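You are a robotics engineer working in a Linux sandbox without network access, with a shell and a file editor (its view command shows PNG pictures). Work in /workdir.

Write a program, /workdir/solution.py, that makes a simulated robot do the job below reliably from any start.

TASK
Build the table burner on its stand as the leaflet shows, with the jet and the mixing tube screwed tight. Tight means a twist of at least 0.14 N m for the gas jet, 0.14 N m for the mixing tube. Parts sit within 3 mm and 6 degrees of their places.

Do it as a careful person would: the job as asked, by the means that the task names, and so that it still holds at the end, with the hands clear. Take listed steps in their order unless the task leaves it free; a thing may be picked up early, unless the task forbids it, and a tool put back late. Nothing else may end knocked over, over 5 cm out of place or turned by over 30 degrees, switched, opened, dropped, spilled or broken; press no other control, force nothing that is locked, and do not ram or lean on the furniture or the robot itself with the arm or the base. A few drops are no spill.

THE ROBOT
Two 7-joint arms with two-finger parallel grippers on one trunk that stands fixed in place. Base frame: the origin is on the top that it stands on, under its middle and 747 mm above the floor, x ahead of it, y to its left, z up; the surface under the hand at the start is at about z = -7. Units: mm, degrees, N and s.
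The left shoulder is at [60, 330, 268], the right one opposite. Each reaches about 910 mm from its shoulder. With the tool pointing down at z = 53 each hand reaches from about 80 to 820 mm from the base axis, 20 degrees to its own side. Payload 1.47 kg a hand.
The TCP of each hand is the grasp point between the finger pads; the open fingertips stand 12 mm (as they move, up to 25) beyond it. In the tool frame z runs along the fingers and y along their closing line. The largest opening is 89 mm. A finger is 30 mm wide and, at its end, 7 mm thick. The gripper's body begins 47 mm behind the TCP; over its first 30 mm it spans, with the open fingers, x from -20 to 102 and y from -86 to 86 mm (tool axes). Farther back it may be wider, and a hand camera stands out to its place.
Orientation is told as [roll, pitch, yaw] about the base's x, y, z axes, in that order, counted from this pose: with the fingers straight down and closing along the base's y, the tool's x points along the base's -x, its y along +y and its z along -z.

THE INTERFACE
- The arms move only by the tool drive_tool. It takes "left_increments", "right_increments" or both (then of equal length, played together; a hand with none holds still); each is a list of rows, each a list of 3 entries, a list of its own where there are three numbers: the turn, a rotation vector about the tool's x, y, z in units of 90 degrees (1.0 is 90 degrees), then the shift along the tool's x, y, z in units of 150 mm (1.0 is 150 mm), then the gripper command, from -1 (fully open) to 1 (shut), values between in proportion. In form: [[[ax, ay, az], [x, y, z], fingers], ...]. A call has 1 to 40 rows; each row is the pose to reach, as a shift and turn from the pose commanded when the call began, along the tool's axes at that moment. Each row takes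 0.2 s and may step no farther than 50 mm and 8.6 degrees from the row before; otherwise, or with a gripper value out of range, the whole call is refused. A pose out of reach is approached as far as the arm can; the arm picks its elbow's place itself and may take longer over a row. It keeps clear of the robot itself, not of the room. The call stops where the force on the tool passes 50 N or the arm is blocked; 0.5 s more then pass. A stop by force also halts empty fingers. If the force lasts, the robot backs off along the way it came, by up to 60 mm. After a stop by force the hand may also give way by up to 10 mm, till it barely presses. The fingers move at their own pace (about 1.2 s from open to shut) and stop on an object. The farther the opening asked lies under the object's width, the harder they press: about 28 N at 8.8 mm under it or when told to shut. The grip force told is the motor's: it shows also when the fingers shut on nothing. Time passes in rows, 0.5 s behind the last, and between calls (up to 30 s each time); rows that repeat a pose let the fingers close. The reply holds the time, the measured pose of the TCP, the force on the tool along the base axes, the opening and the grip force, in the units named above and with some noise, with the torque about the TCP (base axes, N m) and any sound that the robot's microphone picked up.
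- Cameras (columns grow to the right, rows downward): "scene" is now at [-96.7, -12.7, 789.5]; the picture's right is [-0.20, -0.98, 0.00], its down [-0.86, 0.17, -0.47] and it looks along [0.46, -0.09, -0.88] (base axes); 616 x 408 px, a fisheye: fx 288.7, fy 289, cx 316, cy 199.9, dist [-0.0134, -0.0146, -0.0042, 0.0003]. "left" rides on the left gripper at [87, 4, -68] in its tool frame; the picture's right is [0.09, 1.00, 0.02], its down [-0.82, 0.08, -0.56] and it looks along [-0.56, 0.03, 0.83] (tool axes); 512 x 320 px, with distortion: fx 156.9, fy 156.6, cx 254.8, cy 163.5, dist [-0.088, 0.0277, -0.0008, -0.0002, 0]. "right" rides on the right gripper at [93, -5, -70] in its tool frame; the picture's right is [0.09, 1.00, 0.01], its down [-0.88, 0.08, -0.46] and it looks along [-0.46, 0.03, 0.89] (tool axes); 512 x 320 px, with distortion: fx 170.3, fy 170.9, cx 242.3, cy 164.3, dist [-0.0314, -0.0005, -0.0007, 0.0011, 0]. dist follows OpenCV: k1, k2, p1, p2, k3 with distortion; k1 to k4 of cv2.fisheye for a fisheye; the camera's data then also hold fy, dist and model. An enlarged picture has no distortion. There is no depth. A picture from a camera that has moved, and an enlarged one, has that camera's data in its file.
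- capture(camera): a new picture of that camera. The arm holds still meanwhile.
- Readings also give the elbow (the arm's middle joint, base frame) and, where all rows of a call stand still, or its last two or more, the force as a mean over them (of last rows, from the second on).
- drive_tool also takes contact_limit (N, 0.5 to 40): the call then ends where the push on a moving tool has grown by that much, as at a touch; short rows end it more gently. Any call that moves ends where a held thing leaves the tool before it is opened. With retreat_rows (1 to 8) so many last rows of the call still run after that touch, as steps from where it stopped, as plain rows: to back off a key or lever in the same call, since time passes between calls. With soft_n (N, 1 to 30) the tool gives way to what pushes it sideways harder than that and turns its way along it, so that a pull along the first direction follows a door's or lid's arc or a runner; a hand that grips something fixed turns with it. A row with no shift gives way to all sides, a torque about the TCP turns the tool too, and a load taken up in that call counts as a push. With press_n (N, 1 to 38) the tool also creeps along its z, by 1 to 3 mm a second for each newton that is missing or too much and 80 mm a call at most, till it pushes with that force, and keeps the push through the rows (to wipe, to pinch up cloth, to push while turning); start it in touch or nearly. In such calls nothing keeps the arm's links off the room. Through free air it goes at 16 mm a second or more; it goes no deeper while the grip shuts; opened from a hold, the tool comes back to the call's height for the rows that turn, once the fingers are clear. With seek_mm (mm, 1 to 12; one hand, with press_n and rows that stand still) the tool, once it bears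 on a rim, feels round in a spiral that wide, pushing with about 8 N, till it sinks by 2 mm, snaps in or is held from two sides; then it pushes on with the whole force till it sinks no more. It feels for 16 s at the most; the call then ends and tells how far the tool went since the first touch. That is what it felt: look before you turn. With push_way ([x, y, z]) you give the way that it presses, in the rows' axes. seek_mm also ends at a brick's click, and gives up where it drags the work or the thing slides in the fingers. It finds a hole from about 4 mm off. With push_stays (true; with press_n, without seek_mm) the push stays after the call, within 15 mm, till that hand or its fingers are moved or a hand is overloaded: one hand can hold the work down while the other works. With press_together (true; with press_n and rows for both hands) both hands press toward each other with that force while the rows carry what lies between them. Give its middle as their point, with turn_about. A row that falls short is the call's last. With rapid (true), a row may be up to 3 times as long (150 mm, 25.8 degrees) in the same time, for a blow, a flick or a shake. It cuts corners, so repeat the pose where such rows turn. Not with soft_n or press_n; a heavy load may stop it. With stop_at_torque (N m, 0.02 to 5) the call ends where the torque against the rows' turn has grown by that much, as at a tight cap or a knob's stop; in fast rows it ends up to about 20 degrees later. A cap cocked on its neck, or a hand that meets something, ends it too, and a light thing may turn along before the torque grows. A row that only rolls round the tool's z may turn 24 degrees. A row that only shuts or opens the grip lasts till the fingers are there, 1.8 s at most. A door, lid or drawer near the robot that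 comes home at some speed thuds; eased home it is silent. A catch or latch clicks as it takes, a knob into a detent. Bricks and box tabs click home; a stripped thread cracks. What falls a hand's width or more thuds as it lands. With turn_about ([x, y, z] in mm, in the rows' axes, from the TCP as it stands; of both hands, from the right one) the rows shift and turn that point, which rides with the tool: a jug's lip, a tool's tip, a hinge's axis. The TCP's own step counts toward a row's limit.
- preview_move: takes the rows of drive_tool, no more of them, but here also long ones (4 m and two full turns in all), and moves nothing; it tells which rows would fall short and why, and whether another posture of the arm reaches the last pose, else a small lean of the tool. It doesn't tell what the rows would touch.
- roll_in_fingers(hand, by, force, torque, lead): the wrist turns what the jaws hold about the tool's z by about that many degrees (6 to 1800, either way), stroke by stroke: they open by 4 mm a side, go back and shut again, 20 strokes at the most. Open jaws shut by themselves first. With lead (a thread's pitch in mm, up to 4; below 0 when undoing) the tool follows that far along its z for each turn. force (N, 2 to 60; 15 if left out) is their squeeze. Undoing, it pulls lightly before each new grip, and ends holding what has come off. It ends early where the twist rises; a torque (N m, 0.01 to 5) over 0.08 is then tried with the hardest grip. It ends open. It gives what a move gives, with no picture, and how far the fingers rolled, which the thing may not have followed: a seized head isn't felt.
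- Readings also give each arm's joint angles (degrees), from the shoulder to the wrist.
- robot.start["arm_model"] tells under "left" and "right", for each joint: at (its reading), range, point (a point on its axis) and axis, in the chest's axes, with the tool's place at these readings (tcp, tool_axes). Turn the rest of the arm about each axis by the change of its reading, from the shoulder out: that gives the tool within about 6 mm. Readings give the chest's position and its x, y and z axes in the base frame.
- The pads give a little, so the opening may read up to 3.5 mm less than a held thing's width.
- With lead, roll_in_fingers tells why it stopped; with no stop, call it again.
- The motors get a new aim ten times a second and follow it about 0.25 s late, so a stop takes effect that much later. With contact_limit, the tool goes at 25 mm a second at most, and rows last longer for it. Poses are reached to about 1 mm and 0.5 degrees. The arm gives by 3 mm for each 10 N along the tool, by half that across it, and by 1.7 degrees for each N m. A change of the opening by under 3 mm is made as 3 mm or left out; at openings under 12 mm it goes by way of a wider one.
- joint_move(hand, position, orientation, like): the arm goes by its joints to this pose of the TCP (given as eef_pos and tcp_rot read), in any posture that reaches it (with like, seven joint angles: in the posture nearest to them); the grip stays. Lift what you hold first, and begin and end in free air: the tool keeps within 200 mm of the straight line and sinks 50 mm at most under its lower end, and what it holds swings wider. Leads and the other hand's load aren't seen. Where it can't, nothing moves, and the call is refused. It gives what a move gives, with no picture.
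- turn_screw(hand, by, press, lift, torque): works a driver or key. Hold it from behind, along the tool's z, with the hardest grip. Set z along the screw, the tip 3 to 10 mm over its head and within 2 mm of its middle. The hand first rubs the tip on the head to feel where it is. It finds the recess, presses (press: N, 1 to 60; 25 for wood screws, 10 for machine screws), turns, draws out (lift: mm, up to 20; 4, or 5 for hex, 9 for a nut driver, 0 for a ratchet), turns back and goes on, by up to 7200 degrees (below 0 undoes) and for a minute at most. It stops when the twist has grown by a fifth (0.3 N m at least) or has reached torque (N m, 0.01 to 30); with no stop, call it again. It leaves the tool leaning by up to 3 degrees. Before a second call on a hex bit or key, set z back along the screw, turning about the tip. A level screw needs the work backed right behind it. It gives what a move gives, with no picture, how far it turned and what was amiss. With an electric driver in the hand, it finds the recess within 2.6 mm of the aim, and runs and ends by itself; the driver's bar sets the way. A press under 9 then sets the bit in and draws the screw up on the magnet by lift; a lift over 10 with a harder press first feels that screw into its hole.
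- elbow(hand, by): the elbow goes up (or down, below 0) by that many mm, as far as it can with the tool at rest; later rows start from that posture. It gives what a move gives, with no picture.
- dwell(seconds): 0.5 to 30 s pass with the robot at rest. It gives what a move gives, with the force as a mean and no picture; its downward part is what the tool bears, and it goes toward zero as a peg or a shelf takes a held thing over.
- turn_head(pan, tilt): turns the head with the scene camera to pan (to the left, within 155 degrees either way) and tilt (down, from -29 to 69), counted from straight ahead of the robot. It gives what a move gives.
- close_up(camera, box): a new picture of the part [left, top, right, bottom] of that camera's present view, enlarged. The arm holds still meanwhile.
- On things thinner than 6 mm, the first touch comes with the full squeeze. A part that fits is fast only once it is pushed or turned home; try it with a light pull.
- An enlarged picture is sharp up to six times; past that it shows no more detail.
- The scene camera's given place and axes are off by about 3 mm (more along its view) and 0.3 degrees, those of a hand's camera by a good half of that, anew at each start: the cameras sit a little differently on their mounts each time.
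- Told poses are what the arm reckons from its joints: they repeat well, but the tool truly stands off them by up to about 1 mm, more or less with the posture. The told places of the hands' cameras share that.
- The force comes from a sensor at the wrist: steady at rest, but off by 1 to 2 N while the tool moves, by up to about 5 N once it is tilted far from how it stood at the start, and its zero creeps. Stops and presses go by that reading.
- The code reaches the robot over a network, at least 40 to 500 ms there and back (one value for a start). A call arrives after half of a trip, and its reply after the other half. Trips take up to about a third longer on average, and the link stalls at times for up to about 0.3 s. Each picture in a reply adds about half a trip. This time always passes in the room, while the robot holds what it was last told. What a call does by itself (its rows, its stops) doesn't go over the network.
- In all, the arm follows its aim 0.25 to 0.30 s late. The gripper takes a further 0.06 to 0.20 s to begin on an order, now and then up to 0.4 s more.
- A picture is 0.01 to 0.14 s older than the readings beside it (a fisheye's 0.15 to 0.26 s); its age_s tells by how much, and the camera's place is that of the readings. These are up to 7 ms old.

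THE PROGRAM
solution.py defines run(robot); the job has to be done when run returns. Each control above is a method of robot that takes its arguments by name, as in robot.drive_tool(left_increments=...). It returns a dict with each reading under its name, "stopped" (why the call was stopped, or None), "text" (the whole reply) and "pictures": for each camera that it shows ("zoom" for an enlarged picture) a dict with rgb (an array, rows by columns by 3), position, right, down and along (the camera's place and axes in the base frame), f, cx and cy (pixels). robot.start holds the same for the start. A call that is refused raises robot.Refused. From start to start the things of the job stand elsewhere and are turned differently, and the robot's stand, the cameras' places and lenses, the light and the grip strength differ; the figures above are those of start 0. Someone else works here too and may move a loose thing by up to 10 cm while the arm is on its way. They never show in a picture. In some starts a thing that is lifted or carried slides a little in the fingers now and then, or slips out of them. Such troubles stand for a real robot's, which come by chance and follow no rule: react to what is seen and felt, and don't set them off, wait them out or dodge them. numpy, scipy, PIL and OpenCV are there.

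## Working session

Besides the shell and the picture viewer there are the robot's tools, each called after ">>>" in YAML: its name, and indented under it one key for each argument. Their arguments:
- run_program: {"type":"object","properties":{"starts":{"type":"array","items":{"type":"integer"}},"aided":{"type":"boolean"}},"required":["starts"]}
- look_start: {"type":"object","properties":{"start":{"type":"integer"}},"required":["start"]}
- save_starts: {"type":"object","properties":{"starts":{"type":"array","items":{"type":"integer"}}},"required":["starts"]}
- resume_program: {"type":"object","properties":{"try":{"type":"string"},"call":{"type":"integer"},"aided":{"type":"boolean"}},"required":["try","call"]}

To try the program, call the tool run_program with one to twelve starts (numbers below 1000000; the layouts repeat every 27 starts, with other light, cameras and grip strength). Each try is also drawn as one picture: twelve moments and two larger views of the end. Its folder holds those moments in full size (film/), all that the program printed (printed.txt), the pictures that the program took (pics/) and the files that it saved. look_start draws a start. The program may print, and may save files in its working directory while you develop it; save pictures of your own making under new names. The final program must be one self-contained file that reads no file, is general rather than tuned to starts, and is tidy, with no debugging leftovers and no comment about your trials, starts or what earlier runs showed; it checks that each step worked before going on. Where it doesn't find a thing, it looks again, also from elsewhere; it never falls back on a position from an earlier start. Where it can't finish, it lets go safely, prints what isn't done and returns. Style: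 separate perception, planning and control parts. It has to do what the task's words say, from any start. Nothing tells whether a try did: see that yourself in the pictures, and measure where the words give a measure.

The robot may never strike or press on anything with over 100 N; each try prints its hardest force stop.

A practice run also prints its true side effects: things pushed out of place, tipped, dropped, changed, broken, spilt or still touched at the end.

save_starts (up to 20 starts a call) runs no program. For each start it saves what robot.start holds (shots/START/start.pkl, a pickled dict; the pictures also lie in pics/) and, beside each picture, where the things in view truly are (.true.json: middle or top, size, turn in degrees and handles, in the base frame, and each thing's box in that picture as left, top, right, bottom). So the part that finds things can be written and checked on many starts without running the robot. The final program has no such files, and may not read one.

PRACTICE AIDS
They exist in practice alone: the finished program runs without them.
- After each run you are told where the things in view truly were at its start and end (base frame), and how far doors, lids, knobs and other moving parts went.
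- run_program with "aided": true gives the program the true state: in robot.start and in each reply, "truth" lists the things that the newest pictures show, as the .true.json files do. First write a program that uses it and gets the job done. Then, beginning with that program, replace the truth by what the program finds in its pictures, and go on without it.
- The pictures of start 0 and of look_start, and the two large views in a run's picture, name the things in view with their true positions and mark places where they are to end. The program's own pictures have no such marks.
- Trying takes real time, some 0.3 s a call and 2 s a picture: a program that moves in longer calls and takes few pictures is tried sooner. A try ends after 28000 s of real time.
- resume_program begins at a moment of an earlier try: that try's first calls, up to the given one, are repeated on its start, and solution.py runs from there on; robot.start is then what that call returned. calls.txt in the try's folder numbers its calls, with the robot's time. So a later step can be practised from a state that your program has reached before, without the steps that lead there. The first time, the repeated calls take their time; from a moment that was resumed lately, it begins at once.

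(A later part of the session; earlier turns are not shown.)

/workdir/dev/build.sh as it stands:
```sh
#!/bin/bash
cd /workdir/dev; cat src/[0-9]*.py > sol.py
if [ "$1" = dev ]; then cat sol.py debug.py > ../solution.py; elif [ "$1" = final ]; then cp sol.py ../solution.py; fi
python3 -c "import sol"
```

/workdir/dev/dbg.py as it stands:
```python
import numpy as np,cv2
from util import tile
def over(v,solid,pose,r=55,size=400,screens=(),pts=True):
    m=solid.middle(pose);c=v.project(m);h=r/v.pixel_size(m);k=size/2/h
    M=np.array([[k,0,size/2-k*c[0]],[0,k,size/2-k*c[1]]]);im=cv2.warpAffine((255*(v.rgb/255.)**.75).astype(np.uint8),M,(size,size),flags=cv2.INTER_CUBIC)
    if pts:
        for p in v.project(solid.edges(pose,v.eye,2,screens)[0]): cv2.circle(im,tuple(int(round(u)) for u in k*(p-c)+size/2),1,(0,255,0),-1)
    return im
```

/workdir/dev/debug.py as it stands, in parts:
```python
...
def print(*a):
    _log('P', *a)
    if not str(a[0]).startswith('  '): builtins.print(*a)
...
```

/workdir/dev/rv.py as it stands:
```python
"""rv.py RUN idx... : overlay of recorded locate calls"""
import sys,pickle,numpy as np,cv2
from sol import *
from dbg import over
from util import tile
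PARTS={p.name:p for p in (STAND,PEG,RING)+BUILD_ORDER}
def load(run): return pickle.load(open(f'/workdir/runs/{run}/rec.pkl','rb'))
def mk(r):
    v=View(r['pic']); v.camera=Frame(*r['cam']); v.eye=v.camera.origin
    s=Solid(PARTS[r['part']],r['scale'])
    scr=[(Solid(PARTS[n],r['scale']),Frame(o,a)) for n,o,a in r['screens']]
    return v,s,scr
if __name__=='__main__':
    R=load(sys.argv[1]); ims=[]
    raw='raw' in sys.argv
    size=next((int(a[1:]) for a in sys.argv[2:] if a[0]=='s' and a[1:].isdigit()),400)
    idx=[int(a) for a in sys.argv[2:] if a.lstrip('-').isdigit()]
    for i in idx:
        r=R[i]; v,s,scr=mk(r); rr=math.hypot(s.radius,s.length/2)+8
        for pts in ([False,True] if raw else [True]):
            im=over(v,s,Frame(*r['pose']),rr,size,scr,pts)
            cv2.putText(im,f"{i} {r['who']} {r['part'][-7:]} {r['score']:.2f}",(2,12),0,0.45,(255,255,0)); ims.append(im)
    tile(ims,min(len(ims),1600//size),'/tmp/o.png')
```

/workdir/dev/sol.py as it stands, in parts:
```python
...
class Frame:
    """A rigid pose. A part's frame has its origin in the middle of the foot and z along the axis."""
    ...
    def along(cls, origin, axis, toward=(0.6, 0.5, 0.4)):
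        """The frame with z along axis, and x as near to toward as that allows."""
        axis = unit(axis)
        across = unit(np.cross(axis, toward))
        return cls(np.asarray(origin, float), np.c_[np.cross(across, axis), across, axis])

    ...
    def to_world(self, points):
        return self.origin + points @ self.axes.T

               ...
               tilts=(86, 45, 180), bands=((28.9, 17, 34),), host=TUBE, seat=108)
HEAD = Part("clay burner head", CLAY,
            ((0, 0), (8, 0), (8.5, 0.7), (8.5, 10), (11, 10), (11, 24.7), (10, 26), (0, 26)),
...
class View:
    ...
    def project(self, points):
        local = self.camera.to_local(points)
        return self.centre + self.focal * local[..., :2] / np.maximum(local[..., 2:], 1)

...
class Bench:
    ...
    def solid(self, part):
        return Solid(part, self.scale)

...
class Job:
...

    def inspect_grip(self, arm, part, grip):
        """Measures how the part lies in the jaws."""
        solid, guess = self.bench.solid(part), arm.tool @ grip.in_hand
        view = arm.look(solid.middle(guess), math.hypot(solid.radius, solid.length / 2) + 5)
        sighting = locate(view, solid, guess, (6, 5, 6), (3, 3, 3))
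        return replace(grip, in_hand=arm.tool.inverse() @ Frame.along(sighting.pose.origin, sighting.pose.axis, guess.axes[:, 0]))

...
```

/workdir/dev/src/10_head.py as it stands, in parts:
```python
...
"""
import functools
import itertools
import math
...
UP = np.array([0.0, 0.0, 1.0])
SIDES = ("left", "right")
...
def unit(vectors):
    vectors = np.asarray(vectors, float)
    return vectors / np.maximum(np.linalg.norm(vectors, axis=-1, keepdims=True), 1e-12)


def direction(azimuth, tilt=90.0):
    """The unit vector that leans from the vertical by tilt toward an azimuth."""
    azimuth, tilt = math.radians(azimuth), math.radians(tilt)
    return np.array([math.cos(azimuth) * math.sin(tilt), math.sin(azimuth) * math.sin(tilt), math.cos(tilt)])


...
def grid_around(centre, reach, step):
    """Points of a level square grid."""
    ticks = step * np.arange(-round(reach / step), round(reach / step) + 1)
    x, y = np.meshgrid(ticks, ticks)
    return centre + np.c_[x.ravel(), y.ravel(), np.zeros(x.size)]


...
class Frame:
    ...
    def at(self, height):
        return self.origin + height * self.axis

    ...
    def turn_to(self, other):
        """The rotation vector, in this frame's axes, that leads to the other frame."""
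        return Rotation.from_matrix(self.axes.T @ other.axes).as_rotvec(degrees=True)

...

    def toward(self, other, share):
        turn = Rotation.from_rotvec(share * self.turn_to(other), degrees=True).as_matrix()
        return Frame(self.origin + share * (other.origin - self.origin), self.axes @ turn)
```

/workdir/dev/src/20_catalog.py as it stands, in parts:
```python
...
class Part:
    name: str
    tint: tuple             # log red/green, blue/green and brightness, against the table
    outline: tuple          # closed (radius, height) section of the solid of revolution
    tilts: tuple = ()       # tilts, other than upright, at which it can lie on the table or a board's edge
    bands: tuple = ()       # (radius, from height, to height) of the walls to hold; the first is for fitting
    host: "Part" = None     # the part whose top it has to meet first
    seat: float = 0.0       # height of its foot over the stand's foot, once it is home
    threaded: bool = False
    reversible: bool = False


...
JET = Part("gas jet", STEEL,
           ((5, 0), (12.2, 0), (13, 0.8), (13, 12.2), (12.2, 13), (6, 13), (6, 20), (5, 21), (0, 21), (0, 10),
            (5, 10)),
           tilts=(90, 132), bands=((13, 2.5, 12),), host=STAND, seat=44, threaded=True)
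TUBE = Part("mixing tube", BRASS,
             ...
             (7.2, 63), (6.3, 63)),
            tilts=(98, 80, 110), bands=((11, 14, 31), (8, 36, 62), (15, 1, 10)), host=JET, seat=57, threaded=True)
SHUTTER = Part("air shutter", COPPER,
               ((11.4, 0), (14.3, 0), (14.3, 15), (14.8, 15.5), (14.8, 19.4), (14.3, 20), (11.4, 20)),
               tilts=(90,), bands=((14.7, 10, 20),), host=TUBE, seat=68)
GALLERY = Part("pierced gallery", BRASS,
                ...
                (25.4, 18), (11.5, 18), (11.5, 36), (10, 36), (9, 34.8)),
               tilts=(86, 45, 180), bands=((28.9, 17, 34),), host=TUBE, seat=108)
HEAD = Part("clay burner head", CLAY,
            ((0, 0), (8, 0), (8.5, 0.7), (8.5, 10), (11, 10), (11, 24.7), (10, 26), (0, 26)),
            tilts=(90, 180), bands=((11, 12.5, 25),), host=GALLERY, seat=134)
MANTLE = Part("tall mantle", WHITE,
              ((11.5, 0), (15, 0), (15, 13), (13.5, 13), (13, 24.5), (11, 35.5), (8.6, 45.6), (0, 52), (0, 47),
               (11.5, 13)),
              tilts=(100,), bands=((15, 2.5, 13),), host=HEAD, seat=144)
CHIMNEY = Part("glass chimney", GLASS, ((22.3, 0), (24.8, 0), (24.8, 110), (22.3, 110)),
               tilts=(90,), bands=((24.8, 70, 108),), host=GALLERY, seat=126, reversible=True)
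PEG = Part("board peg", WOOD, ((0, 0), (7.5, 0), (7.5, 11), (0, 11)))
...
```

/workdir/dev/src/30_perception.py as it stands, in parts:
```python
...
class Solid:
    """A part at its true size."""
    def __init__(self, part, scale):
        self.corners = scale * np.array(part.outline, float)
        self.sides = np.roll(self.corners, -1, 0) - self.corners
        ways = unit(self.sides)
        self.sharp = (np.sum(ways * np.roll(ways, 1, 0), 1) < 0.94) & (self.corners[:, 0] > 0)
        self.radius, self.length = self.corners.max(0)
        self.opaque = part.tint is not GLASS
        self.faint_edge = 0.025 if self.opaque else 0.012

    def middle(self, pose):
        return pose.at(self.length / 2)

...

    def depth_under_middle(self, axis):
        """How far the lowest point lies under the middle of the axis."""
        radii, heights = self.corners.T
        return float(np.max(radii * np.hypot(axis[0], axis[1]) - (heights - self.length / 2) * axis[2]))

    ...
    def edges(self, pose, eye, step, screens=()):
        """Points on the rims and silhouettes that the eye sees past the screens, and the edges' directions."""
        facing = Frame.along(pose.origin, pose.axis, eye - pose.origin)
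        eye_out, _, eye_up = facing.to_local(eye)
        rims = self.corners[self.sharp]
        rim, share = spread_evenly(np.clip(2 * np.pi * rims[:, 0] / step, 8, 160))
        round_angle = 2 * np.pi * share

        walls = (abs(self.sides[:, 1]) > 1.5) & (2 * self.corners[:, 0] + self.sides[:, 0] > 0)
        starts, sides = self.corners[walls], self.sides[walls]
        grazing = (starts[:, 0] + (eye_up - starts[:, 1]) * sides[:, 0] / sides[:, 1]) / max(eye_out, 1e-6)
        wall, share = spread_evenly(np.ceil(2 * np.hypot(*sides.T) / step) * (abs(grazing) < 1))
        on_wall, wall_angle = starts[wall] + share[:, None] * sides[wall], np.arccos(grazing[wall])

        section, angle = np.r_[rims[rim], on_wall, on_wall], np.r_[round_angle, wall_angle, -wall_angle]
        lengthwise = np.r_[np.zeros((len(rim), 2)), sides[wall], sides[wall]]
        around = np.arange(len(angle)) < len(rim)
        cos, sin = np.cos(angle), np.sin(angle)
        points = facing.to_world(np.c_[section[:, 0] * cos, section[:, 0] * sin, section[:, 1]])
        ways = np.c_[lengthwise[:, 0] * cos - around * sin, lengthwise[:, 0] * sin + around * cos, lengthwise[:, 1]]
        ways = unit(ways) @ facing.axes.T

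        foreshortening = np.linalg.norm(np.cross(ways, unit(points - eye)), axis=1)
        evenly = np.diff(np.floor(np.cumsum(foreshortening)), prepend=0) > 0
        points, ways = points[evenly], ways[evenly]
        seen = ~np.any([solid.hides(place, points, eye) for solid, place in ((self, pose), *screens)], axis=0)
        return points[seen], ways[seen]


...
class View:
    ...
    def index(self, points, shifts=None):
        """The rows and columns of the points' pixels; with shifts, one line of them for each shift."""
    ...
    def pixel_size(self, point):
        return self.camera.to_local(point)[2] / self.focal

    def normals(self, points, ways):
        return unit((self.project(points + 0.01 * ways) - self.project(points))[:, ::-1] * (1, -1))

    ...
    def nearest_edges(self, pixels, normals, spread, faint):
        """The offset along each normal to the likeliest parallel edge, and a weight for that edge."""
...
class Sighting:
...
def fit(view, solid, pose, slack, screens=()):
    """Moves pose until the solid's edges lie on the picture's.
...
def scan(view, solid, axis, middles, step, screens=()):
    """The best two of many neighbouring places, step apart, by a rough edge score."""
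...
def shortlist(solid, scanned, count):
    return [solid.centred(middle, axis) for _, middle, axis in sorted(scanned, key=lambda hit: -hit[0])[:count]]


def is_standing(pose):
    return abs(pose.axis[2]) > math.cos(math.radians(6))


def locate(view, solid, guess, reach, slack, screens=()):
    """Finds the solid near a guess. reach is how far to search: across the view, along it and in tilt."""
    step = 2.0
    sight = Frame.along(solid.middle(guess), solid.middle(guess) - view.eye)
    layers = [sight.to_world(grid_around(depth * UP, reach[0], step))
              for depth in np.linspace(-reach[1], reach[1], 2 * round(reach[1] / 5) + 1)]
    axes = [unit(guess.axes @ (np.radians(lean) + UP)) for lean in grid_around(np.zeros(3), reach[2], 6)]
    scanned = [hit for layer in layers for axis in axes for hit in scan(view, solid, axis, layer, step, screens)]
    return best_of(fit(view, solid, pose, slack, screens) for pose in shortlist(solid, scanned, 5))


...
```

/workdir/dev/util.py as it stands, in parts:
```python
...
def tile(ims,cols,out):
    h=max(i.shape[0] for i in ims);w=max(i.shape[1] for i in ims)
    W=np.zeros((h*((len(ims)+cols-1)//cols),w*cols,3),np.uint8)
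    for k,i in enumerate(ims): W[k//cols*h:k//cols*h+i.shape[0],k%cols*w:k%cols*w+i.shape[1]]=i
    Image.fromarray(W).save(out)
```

View /tmp/o.png

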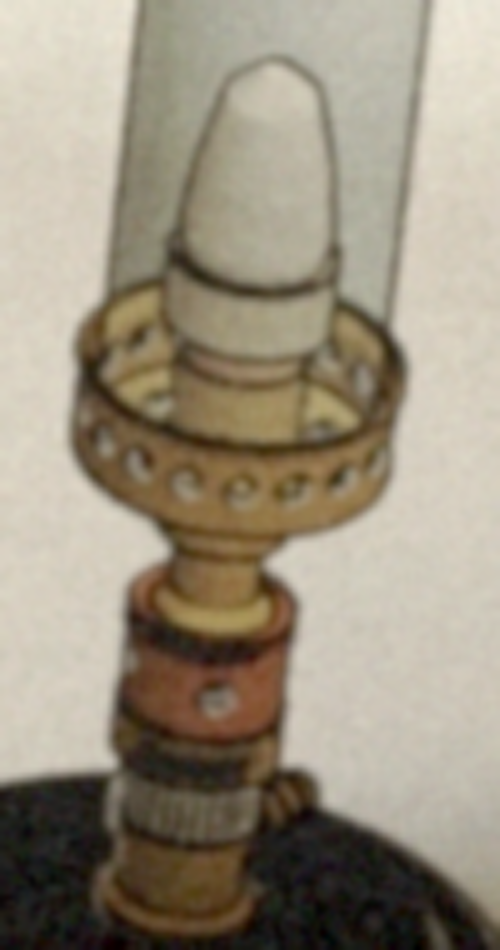

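```bash
cd /workdir && grep -A1 "LOC.*inspect_\(grip\|built\)" runs/014_start2/log.txt | grep "LOC\|INHAND" | awk -F'[][]' '$2>=490' | sed 's/  */ /g; s/inspect_//; s/pierced //; s/clay burner //; s/tall //; s/glass //; s/mixing //' | cut -c1-110 | awk '/INHAND/{printf " %s", substr($0,8); next}{printf "\n%s", $0}'
```

```text
[ 498] LOC47 grip gallery score 0.67 foot [276.85 -6. 140.81] d [-0.18 0.13 -0.08] az -87 tilt 0.2 dang 0.1 INHAND [-0.51 -0.43 38.99] [ -0.12 0.08 -57.3 ]
[ 498] LOC48 built tube score 0.75 foot [277.21 -5.61 52.18] d [ 0.23 -0.15 1.59] az -45 tilt 0.2 dang 0.2
[ 500] LOC49 grip gallery score 0.69 foot [277. -6.05 127.63] d [-0.03 -0.64 -0.08] az -78 tilt 0.2 dang 0.0 INHAND [-0.66 0.2 39.07] [ -0.09 0.07 -57.3 ]
[ 500] LOC50 built tube score 0.80 foot [277.36 -5.73 52.52] d [ 0.37 -0.2 1.92] az -0 tilt 0.1 dang 0.1
[ 544] LOC53 grip gallery score 0.67 foot [277.24 -5.14 162.47] d [ 0.16 -0.17 -0.34] az -179 tilt 0.9 dang 0. INHAND [ 0.35 0.11 38.42] [ -1.06 -0.03 -57.29]
[ 544] LOC54 built tube score 0.83 foot [273.53 -6.87 49.63] d [-3.41 -1.41 -0.96] az -33 tilt 0.2 dang 0.2
[ 547] LOC55 grip gallery score 0.67 foot [273.85 -7.6 128.37] d [-0.1 0.28 0.4 ] az -180 tilt 0.9 dang 0.1 INHAND [ 0.29 -0.2 38.02] [ -1.05 0.05 -57.29]
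[ 547] LOC56 built tube score 0.90 foot [274.98 -6.07 54.95] d [-2.12 -0.58 4.35] az -147 tilt 0.1 dang 0.1
[ 589] LOC59 grip gallery score 0.68 foot [278.49 -5.35 163.58] d [ 0.05 -0.58 0.85] az -176 tilt 3.6 dang 3.6 INHAND [ 1.11 0.93 37.82] [ -3.3 -0.98 -57.2 ]
[ 589] LOC60 built tube score 0.74 foot [277.13 -5.7 51.48] d [-0. -0.17 0.88] az 179 tilt 0.2 dang 0.2
[ 592] LOC61 grip gallery score 0.67 foot [276.22 -6.03 127.73] d [0.15 0.82 0.15] az -176 tilt 3.6 dang 0.0 INHAND [ 1.52 0.2 37.68] [ -3.26 -0.97 -57.2 ]
[ 592] LOC62 built tube score 0.89 foot [274.62 -6.72 53.83] d [-2.5 -1.17 3.23] az 161 tilt 0.1 dang 0.1
[ 633] LOC65 grip head score 0.72 foot [278.16 -6.89 163.87] d [ 0.89 -0.76 -2.24] az 32 tilt 0.9 dang 0.7 INHAND [-1.56 -0.14 39.92] [ -0.02 0.59 -57.3 ]
[ 633] LOC66 built gallery score 0.75 foot [276.47 -5.41 101.29] d [ 1.17 0.97 -2.18] az -160 tilt 2.7 dang 2.
[ 636] LOC67 grip head score 0.75 foot [274.66 -7.07 153.03] d [ 0.2 -0.19 0.45] az 30 tilt 0.9 dang 0.0 INHAND [-1.81 -0.2 39.46] [ -0.04 0.58 -57.3 ]
[ 636] LOC68 built gallery score 0.71 foot [276.59 -5.6 101.32] d [ 1.3 0.75 -2.15] az -158 tilt 2.7 dang 2.7
[ 678] LOC71 grip head score 0.69 foot [278.05 -6.44 178.83] d [ 1.23 -0.61 -2.15] az -16 tilt 0.5 dang 0.5 INHAND [-1.23 0.33 39.57] [ -0.5 0.22 -57.3 ]
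[ 678] LOC72 built gallery score 0.82 foot [276.12 -5.28 100.9 ] d [ 1.71 1.35 -2.54] az -34 tilt 0.2 dang 0.2
[ 681] LOC73 grip head score 0.71 foot [276.1 -5.29 152.61] d [-0.28 0.17 0.19] az -51 tilt 0.6 dang 0.3 INHAND [-0.88 0.36 39.39] [ -0.6 -0.11 -57.3 ]
[ 681] LOC74 built gallery score 0.69 foot [276.02 -5.33 100.63] d [ 1.59 1.25 -2.81] az -64 tilt 0.3 dang 0.3
[ 722] LOC77 grip head score 0.69 foot [278.32 -6.15 179.08] d [ 1.32 -0.55 -1.92] az 14 tilt 0.9 dang 1.0 INHAND [-1.53 0.04 40.31] [ -0.29 0.9 -57.29]
[ 722] LOC78 built gallery score 0.85 foot [276.95 -4.72 100.77] d [ 2.53 1.9 -2.68] az -47 tilt 0.2 dang 0.2
[ 725] LOC79 grip head score 0.66 foot [276.1 -3.92 153.91] d [-0.69 0.8 1.22] az 34 tilt 1.5 dang 0.6 INHAND [-0.52 -0.12 39.09] [ -0.07 1.5 -57.28]
[ 725] LOC80 built gallery score 0.68 foot [276.65 -4.62 100.97] d [ 2.21 1.96 -2.47] az -70 tilt 0.3 dang 0.3
[ 771] LOC83 grip mantle score 0.62 foot [276.92 -4.87 183.62] d [0.56 2.54 1.47] az 95 tilt 4.5 dang 4.5 INHAND [-0.34 -0.92 25.77] [ -4.37 -0.04 -57.13]
[ 771] LOC84 built head score 0.84 foot [276.96 -4.9 126.96] d [ 0.23 -0.09 -3.42] az 169 tilt 0.0 dang 0.0
[ 774] LOC85 grip mantle score 0.62 foot [276.75 -5.07 169.64] d [-1.02 0.16 0.4 ] az 96 tilt 4.8 dang 0.4 INHAND [-0.51 0.04 25.36] [ -4.72 -0. -57.11]
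[ 774] LOC86 built head score 0.69 foot [276.92 -4.5 126.73] d [ 0.2 0.3 -3.65] az -93 tilt 0.0 dang 0.0
[ 819] LOC89 grip mantle score 0.60 foot [277.14 -5.55 223.89] d [ 0.9 -0.38 -1.79] az -65 tilt 1.0 dang 1.0 INHAND [-0.13 0.34 29.41] [ -1.06 -0.35 -57.29]
[ 819] LOC90 built head score 0.77 foot [273.08 -0.86 125.68] d [-3.63 3.93 -4.7 ] az -55 tilt 0.1 dang 0.1
[ 822] LOC91 grip mantle score 0.61 foot [273.23 -0.79 169.57] d [-0.18 0.04 0.27] az -47 tilt 1.0 dang 0.3 INHAND [ 0.04 0.08 29.13] [ -1.13 -0.03 -57.29]
[ 822] LOC92 built head score 0.00 foot [274.96 -5.69 130.02] d [-1.76 -0.88 -0.36] az 0 tilt 0.0 dang 0.0
[ 862] LOC95 grip mantle score 0.57 foot [277.22 -5.78 224.29] d [ 0.93 -0.67 -1.89] az -51 tilt 0.8 dang 0.8 INHAND [-1.43 0.2 29.51] [ -0.63 0.28 -57.3 ]
[ 862] LOC96 built head score 0.77 foot [272.69 -0.64 126.23] d [-3.99 4.12 -4.16] az -52 tilt 0.3 dang 0.3
[ 866] LOC97 grip mantle score 0.62 foot [272.35 -0.73 169.74] d [-0.58 0.42 0.65] az -45 tilt 1.0 dang 0.2 INHAND [-0.64 -0.02 28.86] [ -0.82 0.38 -57.29]
[ 866] LOC98 built head score 0.29 foot [270.74 -1.82 126.87] d [-5.94 2.96 -3.51] az -37 tilt 0.2 dang 0.2
[ 909] LOC101 grip chimney score 0.59 foot [277.5 -6.71 219.32] d [ 0.68 0.01 -0.63] az 61 tilt 0.2 dang 0.4 INHAND [ 0.18 -0.12 95.78] [ 0.11 0.18 -57.3 ]
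[ 909] LOC102 built gallery score 0.77 foot [276.72 -4.92 101.42] d [ 2.3 1.64 -2.03] az -64 tilt 0.4 dang 0.4
[ 914] LOC103 grip chimney score 0.61 foot [277.56 -5.13 152.5 ] d [-0.04 -0.1 0.28] az 70 tilt 0.2 dang 0.1 INHAND [ 0.18 -0.1 95.5 ] [ 0.04 0.07 -57.3 ]
[ 914] LOC104 built gallery score 0.67 foot [276.92 -4.98 101.2 ] d [ 2.53 1.52 -2.24] az -63 tilt 0.6 dang 0.
[ 960] LOC107 grip chimney score 0.55 foot [277.52 -5.46 258.13] d [1.01 0.21 0.51] az 155 tilt 0.2 dang 0.2 INHAND [-0.77 0.5 94.17] [ 0.17 -0.02 -57.3 ]
[ 960] LOC108 built gallery score 0.81 foot [276.51 -5.01 101.25] d [ 2.09 1.61 -2.19] az -47 tilt 0.2 dang 0.
[ 966] LOC109 grip chimney score 0.58 foot [276.91 -5.54 152.53] d [-0.06 -0.44 -0.09] az 133 tilt 0.2 dang 0. INHAND [-0.93 0.03 94.27] [ 0.15 0.04 -57.3 ]
[ 966] LOC110 built gallery score 0.64 foot [276.46 -5.35 101.18] d [ 2.11 1.19 -2.27] az -47 tilt 0.6 dang 0.
[ 1012] LOC113 grip chimney score 0.50 foot [276.45 -4.69 258.19] d [-0.34 0.71 0.32] az 30 tilt 0.2 dang 0.2  INHAND [ 0.31 -0.33 94.21] [ -0.12 0.31 -57.3 ]
[ 1012] LOC114 built gallery score 0.79 foot [276.57 -4.85 101.58] d [ 2.14 1.77 -1.86] az -55 tilt 0.2 dang 0
[ 1017] LOC115 grip chimney score 0.57 foot [276. -5.5 152.7] d [-0.93 0.72 0.22] az 86 tilt 0.5 dang 0.4  INHAND [ 1.15 -0.37 93.99] [ 0.2 0.51 -57.3 ]
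[ 1017] LOC116 built gallery score 0.63 foot [276.28 -4.94 101.41] d [ 1.97 1.61 -2.03] az -38 tilt 0.6 dang 0
```

```bash
cd /workdir/dev && python3 rv.py 014_start2 14 15 24 25 31 32 49 50 67 68 85 86 91 103 104 s320
```

```text
(no output)
```

View /tmp/o.png

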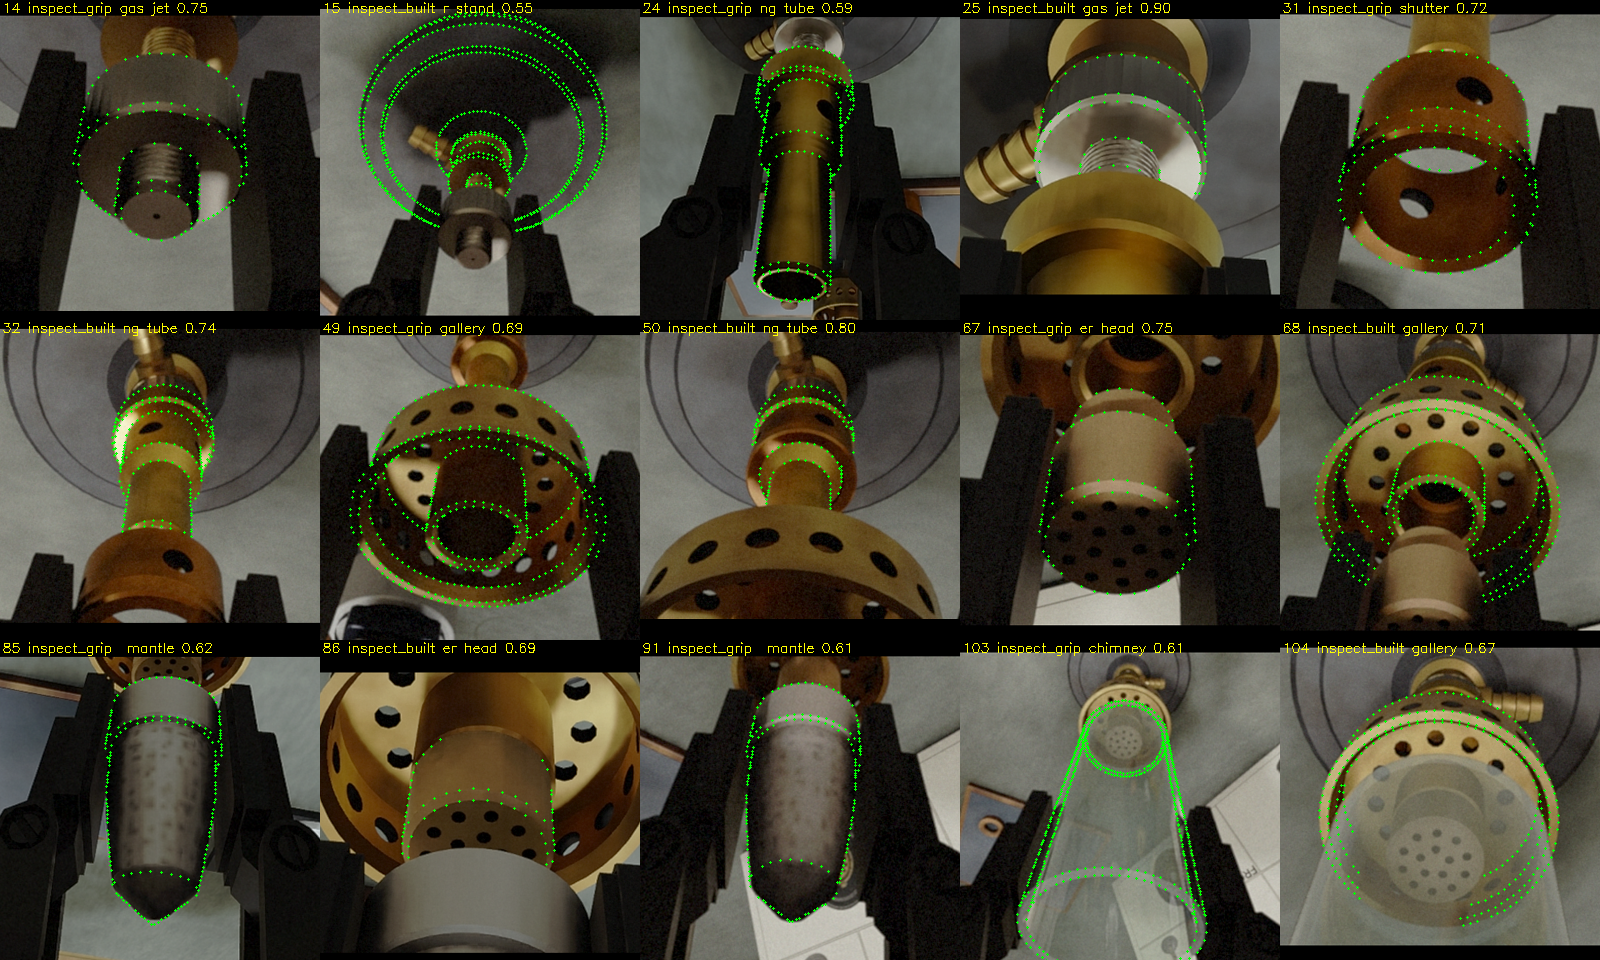

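```bash
cd /workdir/dev && cat t5.py sv.py; python3 - <<'EOF'
import pickle
G=pickle.load(open('gt.pkl','rb'))
print(type(G), list(G)[:40]); k=list(G)[0]; print(G[k])
EOF
grep -h "roll_" /workdir/runs/014_start2/log.txt | cut -c130-400; grep -h -i "roll\|stroke" /workdir/runs/007_start0/printed.txt /workdir/runs/008_start0/printed.txt | cut -c1-250 | head -20
```

```text
from sol import *
from sv import surveys
import time,pickle,sys
np.set_printoptions(precision=0,suppress=True,linewidth=200)
GT=pickle.load(open('gt.pkl','rb'))
def setup(n,s):
    v=View(stitch(s['z4']));T={t['name']:t for t in s['truth']}
    b=Bench();b.scale=T['burner stand']['size'][0]/124;b.table=T['burner stand']['foot_top_z'][0]
    L=T['table burner leaflet'];b.leaflet=Slab(Frame(np.r_[L['centre'][:2],b.table],turn_about(UP,L['yaw']+90)),L['size'][1],L['size'][0])
    b.boards=[Slab(Frame(np.r_[B['centre'][:2],b.table],turn_about(UP,B['yaw'])),200*b.scale,200*b.scale) for B in [x for x in s['truth'] if 'board' in x['name']][-2:]]
    off=np.r_[(GT[n,STAND.name][0]-T['burner stand']['centre'])[:2],0]
    S=Survey(v,b)
    for part in (STAND,)+BUILD_ORDER:
        t=T[part.name];a=GT[n,part.name][1];a=direction(math.degrees(math.atan2(a[1],a[0])),t['tilt']);so=b.solid(part);c=np.array(t['centre'],float)
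        lvl=c[2]-so.depth_under_middle(a)-b.table
        if abs(lvl)<2: c[2]-=lvl
        elif abs(lvl-10*b.scale)<2: c[2]-=lvl-10*b.scale
        b.poses[part]=so.centred(c,a);S.account_for(part,Frame.along(*GT[n,part.name]))
    for part in (RING,PEG): b.poses[part]=max(S.sightings(part,[0]),key=lambda x:x.score).pose.shifted(-off)
    st=s['start'];ch={sd:Chain(st['arm_model'][sd],Frame(np.array(st['chest position']))) for sd in SIDES}
    q={sd:np.array(s[sd][sd+'_joint angles']) for sd in SIDES}
    return b,Planner(b,ch,q.get),q
if __name__=='__main__':
  for n,s in itertools.islice(surveys(),int(sys.argv[1]),None,2):
    b,P,q=setup(n,s);line=[]
    for part in BUILD_ORDER:
        t0=time.time();m=next(iter(P.grasps(part)),None);t1=time.time()
        if m is None: print(n,part.name,'NONE',round(t1-t0,1));continue
        try: r=len(P.route(m.side,m.posture,hand_balls(89,12)))
        except Setback: r='X'
        if m.grip.for_fitting and m.cost<5.5 and r!='X': line.append(f'{m.side[0]}{m.cost:.1f}/{r}');continue
        sd=P.set_downs(part,m.side,m.grip,P.free_spots(part,m.side))[0]
        print(n,part.name[-7:],m.side[0],f'cost {m.cost:.1f} grip {m.grip.cost:.1f} w {m.grip.width:.0f} slant {angle_between(m.grip.in_hand.axis,-UP):.0f} tilt {angle_between(m.goal.axis,-UP):.0f} camup {m.goal.axes[2,0]:.1f} roll {m.goal.axes[2,1]:.1f}',m.posture,'route',r,f'sd {sd.cost:.1f} {angle_between((sd.goal@m.grip.in_hand).axis,UP):.0f} t {t1-t0:.1f} {time.time()-t1:.1f}')

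import pickle,glob,numpy as np
def surveys():
    for f in sorted(glob.glob('/workdir/runs/01[12]_start*/survey.pkl'),key=lambda f:int(f.split('start')[1].split('/')[0])):
        yield int(f.split('start')[1].split('/')[0]),pickle.load(open(f,'rb'))
<class 'dict'> [(0, 'burner stand'), (0, 'gas jet'), (0, 'mixing tube'), (0, 'air shutter'), (0, 'pierced gallery'), (0, 'clay burner head'), (0, 'tall mantle'), (0, 'glass chimney'), (1, 'burner stand'), (1, 'gas jet'), (1, 'mixing tube'), (1, 'air shutter'), (1, 'pierced gallery'), (1, 'clay burner head'), (1, 'tall mantle'), (1, 'glass chimney'), (3, 'burner stand'), (3, 'gas jet'), (3, 'mixing tube'), (3, 'air shutter'), (3, 'pierced gallery'), (3, 'clay burner head'), (3, 'tall mantle'), (3, 'glass chimney'), (4, 'burner stand'), (4, 'gas jet'), (4, 'mixing tube'), (4, 'air shutter'), (4, 'pierced gallery'), (4, 'clay burner head'), (4, 'tall mantle'), (4, 'glass chimney'), (5, 'burner stand'), (5, 'gas jet'), (5, 'mixing tube'), (5, 'air shutter'), (5, 'pierced gallery'), (5, 'clay burner head'), (5, 'tall mantle'), (5, 'glass chimney')]
(array([299.75471249,  12.96789329,  -9.48100339]), array([2.09480268e-04, 1.44142241e-03, 9.99998939e-01]))
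  fingers rolled: 970.0 | strokes: 6
 fingers rolled: 959.0 | strokes: 8 | stopped: the twist at the wrist rose to the torque asked for
roll t=64.5 p=[298.0, 18.4, 71.2] rot=[-0.1, -0.3, 0.3] F=[0.3, 0.3, 0.2] T=[-0.05, 0.04, 0.0] w=41.4 gf=0.0 stop=None
49.727744249483386 [52.4, 1.6, 0.3, 144.7, -0.3, 33.5, -126.8] fingers rolled: 540.0
strokes: 4 [('burner stand', [297.0, 18.0, 21.0], 103.0, 0, [-7.0, 49.0]), ('gas jet', [297.0, 18.0, 53.0], -7.0, 0, [42.0, 64.0])] 41.00129818916321
roll t=112.5 p=[297.7, 18.4, 68.7] rot=[-0.5, 0.2, 123.5] F=[0.3, -0.2, 0.0] T=[0.02, 0.05, -0.01] w=41.4 gf=0.0 stop=the twist at the wrist rose to the torque asked for
47.227744249483386 [38.5, 2.0, 14.2, 144.8, -1.8, 33.0, -2.2] fingers rolled: 471.0
strokes: 5
roll t=125.6 p=[297.8, 18.4, 68.6] rot=[-0.4, 0.3, 123.7] F=[0.4, 0.5, -0.2] T=[-0.08, 0.07, -0.01] w=41.4 gf=0.0 stop=the twist at the wrist rose to the torque asked for
47.12774424948338 [38.2, 2.0, 14.5, 144.9, -1.6, 32.9, -2.3] fingers rolled: 0.0
strokes: 2
roll t=138.7 p=[297.8, 18.4, 68.3] rot=[-0.3, 0.3, 123.6] F=[0.4, 0.4, 0.3] T=[-0.07, 0.07, 0.0] w=41.4 gf=0.1 stop=the twist at the wrist rose to the torque asked for
46.82774424948338 [37.9, 2.0, 14.8, 144.9, -1.4, 32.8, -2.6] fingers rolled: 1.0
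strokes: 2
roll t=151.8 p=[297.6, 18.5, 68.0] rot=[-0.2, 0.4, 123.5] F=[0.3, 0.2, -0.3] T=[-0.04, 0.04, -0.01] w=41.4 gf=0.1 stop=the twist at the wrist rose to the torque asked for
46.52774424948338 [37.7, 2.0, 14.9, 145.0, -1.2, 32.7, -2.9] fingers rolled: 1.0
strokes: 2
```

```bash
cd /workdir && python3 - <<'EOF'
import glob,json,numpy as np
L={}
for d in glob.glob('shots/*'):
    n=int(d.split('/')[1])
    for f in glob.glob(d+'/pics/*.true.json')+glob.glob(d+'/*.true.json'):
        J=json.load(open(f)); J=J if isinstance(J,list) else J.get('things',J)
        for t in J: L.setdefault(n%27,{})[t['name']]=t
for n in sorted(L):
    T=L[n]
    if 'burner stand' not in T: print(n,'?');continue
    s=np.array(T['burner stand']['centre'][:2]);o=[]
    for k,t in T.items():
        if 'board' in k or 'stand' in k: continue
        d=np.linalg.norm(np.array(t['centre'][:2])-s)
        if 'leaflet' in k: o.append('leaf dx %d'%(t['centre'][0]-t['size'][1]/2-s[0]))
        elif d<175: o.append(f"{k.split()[-1]} {d:.0f}")
    print(n,s,o)
EOF
```

```text
0 [297.  18.] ['head 167', 'leaf dx 176']
1 [ 287. -107.] ['leaf dx 226']
2 [277.  -6.] ['leaf dx 187']
3 [ 372. -128.] ['leaf dx 121']
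4 [265. -71.] ['leaf dx 166']
5 [306. -38.] ['shutter 107', 'leaf dx 164']
6 [336. -37.] ['jet 123', 'leaf dx 165']
7 [270.  43.] ['head 172', 'leaf dx 228']
8 [343. -63.] ['leaf dx 171']
9 [219. -54.] ['leaf dx 208']
10 [280.  -2.] ['leaf dx 198']
11 [308.  82.] ['jet 138', 'leaf dx 193']
12 [315. -16.] ['shutter 167', 'leaf dx 189']
13 [322.  26.] ['chimney 170', 'leaf dx 185']
14 [334. -41.] ['leaf dx 169']
15 [265.  -3.] ['shutter 100', 'jet 163', 'leaf dx 172']
16 [260. -64.] ['chimney 155', 'leaf dx 243']
17 [314.  75.] ['jet 133', 'leaf dx 179']
18 [186. 111.] ['shutter 115', 'leaf dx 236']
19 [314. -39.] ['chimney 78', 'leaf dx 173']
20 [253.  10.] ['shutter 166', 'leaf dx 156']
21 [297. -72.] ['leaf dx 163']
22 [234.  -6.] ['leaf dx 206']
23 [373. -86.] ['shutter 151', 'leaf dx 182']
24 [286. -50.] ['leaf dx 147']
25 [251.  21.] ['mantle 166', 'leaf dx 160']
26 [380.  42.] ['shutter 144', 'leaf dx 130']
```

```bash
cd /workdir/dev && cat > /tmp/unw.py <<'EOF'
import sys; sys.path.insert(0,'/workdir/dev')
from rv import *
R=load('014_start2'); ims=[]
for i in (27,28,29,31,33,35,17,18,19,20,22,26):
    r=R[i]; v,s,scr=mk(r); P=Frame(*r['pose']); F=Frame.along(P.origin,P.axis,v.eye-P.origin); sc=r['scale']
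    rad,z0=(14.3,0) if 'shut' in r['part'] else (11,11)
    u=np.arange(-20,20,0.1)/rad; z=np.arange(z0+20,z0,-0.1)
    pts=np.stack(np.broadcast_arrays(rad*np.cos(u)[None],rad*np.sin(u)[None],z[:,None]),-1)*sc
    px=v.project(F.to_world(pts)).astype(np.float32)
    im=cv2.remap((255*(v.rgb/255.)**.6).astype(np.uint8),px,None,cv2.INTER_CUBIC)
    for k in range(0,200,50): im[k,::6]=(0,255,255)
    for k in range(0,400,50): im[::6,k]=(0,255,255)
    ims.append(im)
tile(ims,4,'/tmp/o.png')
EOF
python3 /tmp/unw.py
```

```text
(no output)
```

View /tmp/o.png

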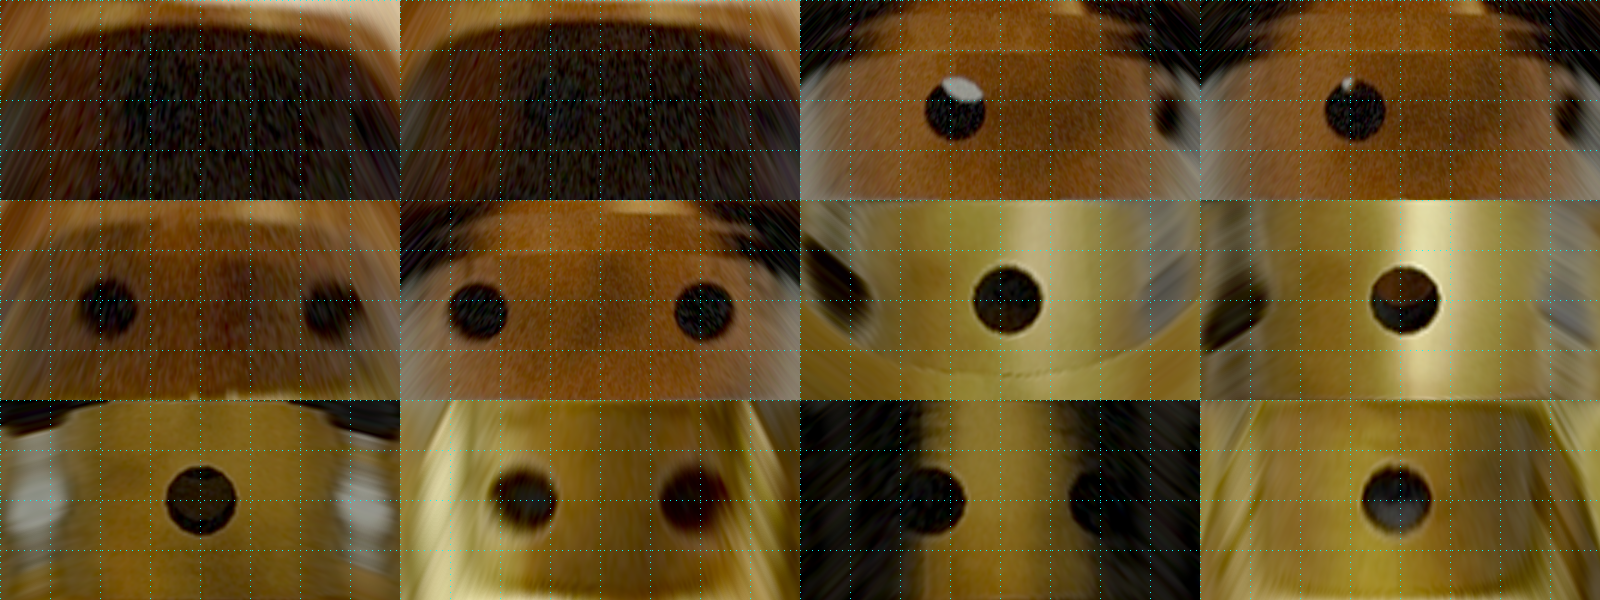

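```bash
cd /workdir/dev && cp -r src src_v1 && python3 - <<'EOF'
import re
def edit(p,*pairs):
    s=open(p).read()
    for a,b in pairs:
        assert s.count(a)==1,(p,a,s.count(a))
        s=s.replace(a,b)
    open(p,'w').write(s)
open('ed.py','w').write('''def edit(p,*pairs):
    p='/workdir/dev/'+p
    s=open(p).read()
    for a,b in pairs:
        assert s.count(a)==1,(p,a,s.count(a))
        s=s.replace(a,b)
    open(p,'w').write(s)
def between(p,a,b,new):
    p='/workdir/dev/'+p
    s=open(p).read(); i=s.index(a); j=s.index(b,i) if b else len(s)
    open(p,'w').write(s[:i]+new+s[j:])
''')
from ed import edit, between
edit('src/10_head.py',
('''

    def toward(self, other, share):
        turn = Rotation.from_rotvec(share * self.turn_to(other), degrees=True).as_matrix()
        return Frame(self.origin + share * (other.origin - self.origin), self.axes @ turn)
''','''

    def facing(self, toward):
        """This frame, rolled about its z so that x points as nearly as it can that way."""
        return Frame.along(self.origin, self.axis, toward)
'''),
('import functools\n','import contextlib\nimport functools\n'))
edit('src/20_catalog.py',
('''    host: "Part" = None ''','''    holes: tuple = ()       # wall radius, height and radius of its four air holes
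    host: "Part" = None '''),
('bands=((13, 2.5, 12),)','bands=((13, 3.5, 12),)'),
('''bands=((11, 14, 31), (8, 36, 62), (15, 1, 10)), host=JET, seat=57, threaded=True)''','''bands=((11, 14, 31), (8, 36, 62), (15, 1.5, 10)), holes=(11, 21, 3.5),
            host=JET, seat=57, threaded=True)'''),
('bands=((14.7, 10, 20),), host','bands=((14.7, 10, 20),), holes=(14.3, 9, 3), host'),
('seat=108','seat=105'),('seat=134','seat=131'),('seat=144','seat=148.5'),('seat=126','seat=123'))

edit('src/30_perception.py',
('''        self.corners = scale * np.array(part.outline, float)
''','''        self.corners, self.holes = scale * np.array(part.outline, float), scale * np.array(part.holes)
'''),
('''        self.radius, self.length = self.corners.max(0)
''','''        self.radius, self.length = self.corners.max(0)
        self.extent = math.hypot(self.radius, self.length / 2)
'''),
('''    def depth_under_middle(''','''    def reversed(self, pose):
        return Frame.along(pose.at(self.length), -pose.axis, pose.axes[:, 0])

    def depth_under_middle('''),
('''        facing = Frame.along(pose.origin, pose.axis, eye - pose.origin)
''','''        facing = pose.facing(eye - pose.origin)
'''))
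between('src/30_perception.py','def locate(',None,'''def resting_axes(solid, tilts):
    """The directions in which a solid's axis may point at these tilts, close enough together for a scan."""
    turns = round(solid.length * 0.5) + 18
    return [direction(360 * k / turns, tilt) for tilt in tilts for k in range(turns if tilt % 180 else 1)]


def best_of(sightings):
    return max(sightings, key=lambda sighting: sighting.score)


def locate(view, solid, guess, reach, slack, screens=()):
    """Finds the solid near a guess. reach is how far to search: across the view, along it and in tilt."""
    step = 2.0
    sight = Frame.along(solid.middle(guess), solid.middle(guess) - view.eye)
    layers = [sight.to_world(grid_around(depth * UP, reach[0], step))
              for depth in np.linspace(-reach[1], reach[1], 2 * round(reach[1] / 5) + 1)]
    axes = [unit(guess.axes @ (np.radians(lean) + UP)) for lean in grid_around(np.zeros(3), reach[2], 6)]
    scanned = [hit for layer in layers for axis in axes for hit in scan(view, solid, axis, layer, step, screens)]
    best = best_of(fit(view, solid, pose, slack, screens) for pose in (guess, *shortlist(solid, scanned, 5)))
    return Sighting(best.pose.facing(guess.axes[:, 0]), best.score)


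def locate_any_way_up(view, solid, tilts, guess, reach):
    """Finds the solid, at whichever of the tilts, on the level on which the guess rests."""
    step = 2.0
    floor = grid_around(solid.middle(guess) - UP * solid.depth_under_middle(guess.axis), reach, step)
    poses = []
    for tilt in tilts:
        scanned = [hit for axis in resting_axes(solid, (tilt,))
                   for hit in scan(view, solid, axis, floor + UP * solid.depth_under_middle(axis), step)[:1]]
        poses += shortlist(solid, scanned, 4)
    return best_of(fit(view, solid, pose, (5, 3, 8)) for pose in poses)


def find_holes(view, solid, pose):
    """Rolls the pose about its axis so that its x points at one of the four air holes."""
    wall, height, size = solid.holes
    facing = pose.facing(view.eye - pose.origin)
    bearings, around = np.meshgrid(np.radians(range(-60, 60)), np.radians(range(0, 360, 15)), indexing="ij")
    angle = bearings + np.arcsin(size * np.cos(around) / wall)
    rims = facing.to_world(np.dstack([wall * np.cos(angle), wall * np.sin(angle), height + size * np.sin(around)]))
    points, ways = rims.reshape(-1, 3), unit(np.roll(rims, -1, 1) - np.roll(rims, 1, 1)).reshape(-1, 3)
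    spread = max(0.25 / view.pixel_size(pose.at(height)), 0.6)
    _, weights = view.nearest_edges(view.project(points), view.normals(points, ways), spread, solid.faint_edge)
    scores = weights.reshape(bearings.shape).mean(1)
    bearing = math.degrees(bearings[scores.argmax(), 0])
    return Sighting(pose.facing(facing.axes @ direction(bearing)), float(scores.max()))


def orient_by_holes(view, solid, pose):
    """The pose with its x at an air hole, and end for end if the holes clearly say so."""
    as_is, other_way = find_holes(view, solid, pose), find_holes(view, solid, solid.reversed(pose))
    return best_of([Sighting(pose, 0.35), as_is, Sighting(other_way.pose, 0.7 * other_way.score)]).pose


def calibrate(looks):
    """Solves for the hand cameras' mounting errors from several looks at one thing.

    A look is the camera's number, its told frame, and the thing's place in that frame as found with its nominal
    size. Returns the thing's place, its scale, the cameras' corrections and the worst miss.
    """
    leeway = np.r_[[1e3] * 3, 0.1, ([1.5] * 3 + [0.003] * 3) * len(SIDES)]
    rows, values = [np.diag(1 / leeway)], [(np.arange(len(leeway)) == 3) / leeway]
    for number, camera, sight in looks:
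        weight = np.diag([4.0, 4.0, 2.0]) @ Frame.along(sight, sight).axes.T
        mounting = np.kron(np.eye(len(SIDES))[number], np.c_[-np.eye(3), np.cross(np.eye(3), sight)])
        rows.append(weight @ np.c_[camera.axes.T, -sight, mounting])
        values.append(weight @ camera.axes.T @ camera.origin)
    solution = np.linalg.lstsq(np.concatenate(rows), np.concatenate(values), rcond=None)[0]
    miss = max(np.linalg.norm(row @ solution - value) / 4 for row, value in zip(rows[1:], values[1:]))
    errors = solution[4:].reshape(-1, 6)
    corrections = [Frame(error[:3], Rotation.from_rotvec(error[3:]).as_matrix()) for error in errors]
    return solution[:3], float(solution[3]), corrections, miss


''')
EOF
./build.sh && cat > /tmp/h.py <<'EOF'
import sys; sys.path.insert(0,'/workdir/dev')
from rv import *
import time
R=load('014_start2')
for i,r in enumerate(R):
    if r['part'] in('air shutter','mixing tube') and i<46:
        v,s,scr=mk(r);P=Frame(*r['pose']);a=find_holes(v,s,P);b=find_holes(v,s,s.reversed(P));x=a.pose.axes[:,0]
        print(i,r['who'],r['part'],'%.2f %.2f az %.0f'%(a.score,b.score,math.degrees(math.atan2(x[1],x[0]))%90))
for i,r in enumerate(R):
    if r['who']=='inspect' and r['pose'][0][2]<30 and r['reach'][0]>10:
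        v,s,scr=mk(r);P=Frame(*r['guess']);t=time.time();part=PARTS[r['part']]
        print(i,r['part'],'%.2f'%r['score'],[(tl,round(locate_any_way_up(v,s,(tl,),P,14).score,2)) for tl in {0,180,*part.tilts}],'%.1f'%(time.time()-t), {q.name[-5:]:round(locate_any_way_up(v,Solid(q,r['scale']),(0,*q.tilts),P,14).score,2) for q in (JET,SHUTTER,HEAD,MANTLE) if q is not part and is_standing(P)})
EOF
export OMP_NUM_THREADS=1 OPENBLAS_NUM_THREADS=1; python3 /tmp/h.py
```

```text
17 inspect mixing tube 0.95 0.18 az 58
18 inspect mixing tube 0.94 0.20 az 61
19 inspect_grip mixing tube 0.96 0.20 az 21
20 inspect mixing tube 0.91 0.31 az 23
21 inspect mixing tube 0.93 0.29 az 22
22 inspect_grip mixing tube 0.64 0.27 az 44
24 inspect_grip mixing tube 0.60 0.30 az 44
26 inspect_built mixing tube 0.97 0.31 az 32
27 inspect air shutter 0.33 0.35 az 2
28 inspect air shutter 0.41 0.35 az 1
29 inspect_grip air shutter 0.89 0.54 az 84
30 inspect_built mixing tube 0.89 0.29 az 32
31 inspect_grip air shutter 0.89 0.50 az 84
32 inspect_built mixing tube 0.90 0.26 az 32
33 inspect air shutter 0.91 0.49 az 83
34 inspect air shutter 0.92 0.54 az 83
35 inspect_grip air shutter 0.96 0.58 az 82
36 inspect_built mixing tube 0.91 0.35 az 32
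37 inspect_grip air shutter 0.96 0.55 az 83
38 inspect_built mixing tube 0.90 0.28 az 32
39 inspect air shutter 0.92 0.45 az 82
40 inspect air shutter 0.91 0.48 az 83
41 inspect_grip air shutter 0.91 0.49 az 82
42 inspect_built mixing tube 0.92 0.31 az 31
43 inspect_grip air shutter 0.92 0.48 az 82
44 inspect_built mixing tube 0.91 0.28 az 32
10 gas jet 0.82 [(0, 0.83), (132, 0.54), (90, 0.38), (180, 0.73)] 0.2 {'utter': 0.34, ' head': 0.67, 'antle': 0.38}
17 mixing tube 0.74 [(0, 0.22), (98, 0.74), (110, 0.53), (80, 0.39), (180, 0.14)] 0.4 {}
20 mixing tube 0.84 [(0, 0.84), (98, 0.23), (110, 0.28), (80, 0.21), (180, 0.22)] 0.4 {'s jet': 0.42, 'utter': 0.47, ' head': 0.51, 'antle': 0.57}
27 air shutter 0.69 [(0, 0.7), (90, 0.4), (180, 0.57)] 0.1 {'s jet': 0.5, ' head': 0.54, 'antle': 0.47}
45 pierced gallery 0.69 [(0, 0.69), (180, 0.35), (45, 0.39), (86, 0.32)] 0.3 {'s jet': 0.43, 'utter': 0.37, ' head': 0.58, 'antle': 0.38}
63 clay burner head 0.81 [(0, 0.8), (90, 0.39), (180, 0.44)] 0.1 {'s jet': 0.49, 'utter': 0.38, 'antle': 0.45}
81 tall mantle 0.79 [(0, 0.8), (100, 0.32), (180, 0.35)] 0.1 {'s jet': 0.43, 'utter': 0.48, ' head': 0.48}
99 glass chimney 0.58 [(0, 0.58), (90, 0.2), (180, 0.58)] 0.2 {'s jet': 0.24, 'utter': 0.28, ' head': 0.28, 'antle': 0.27}
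```

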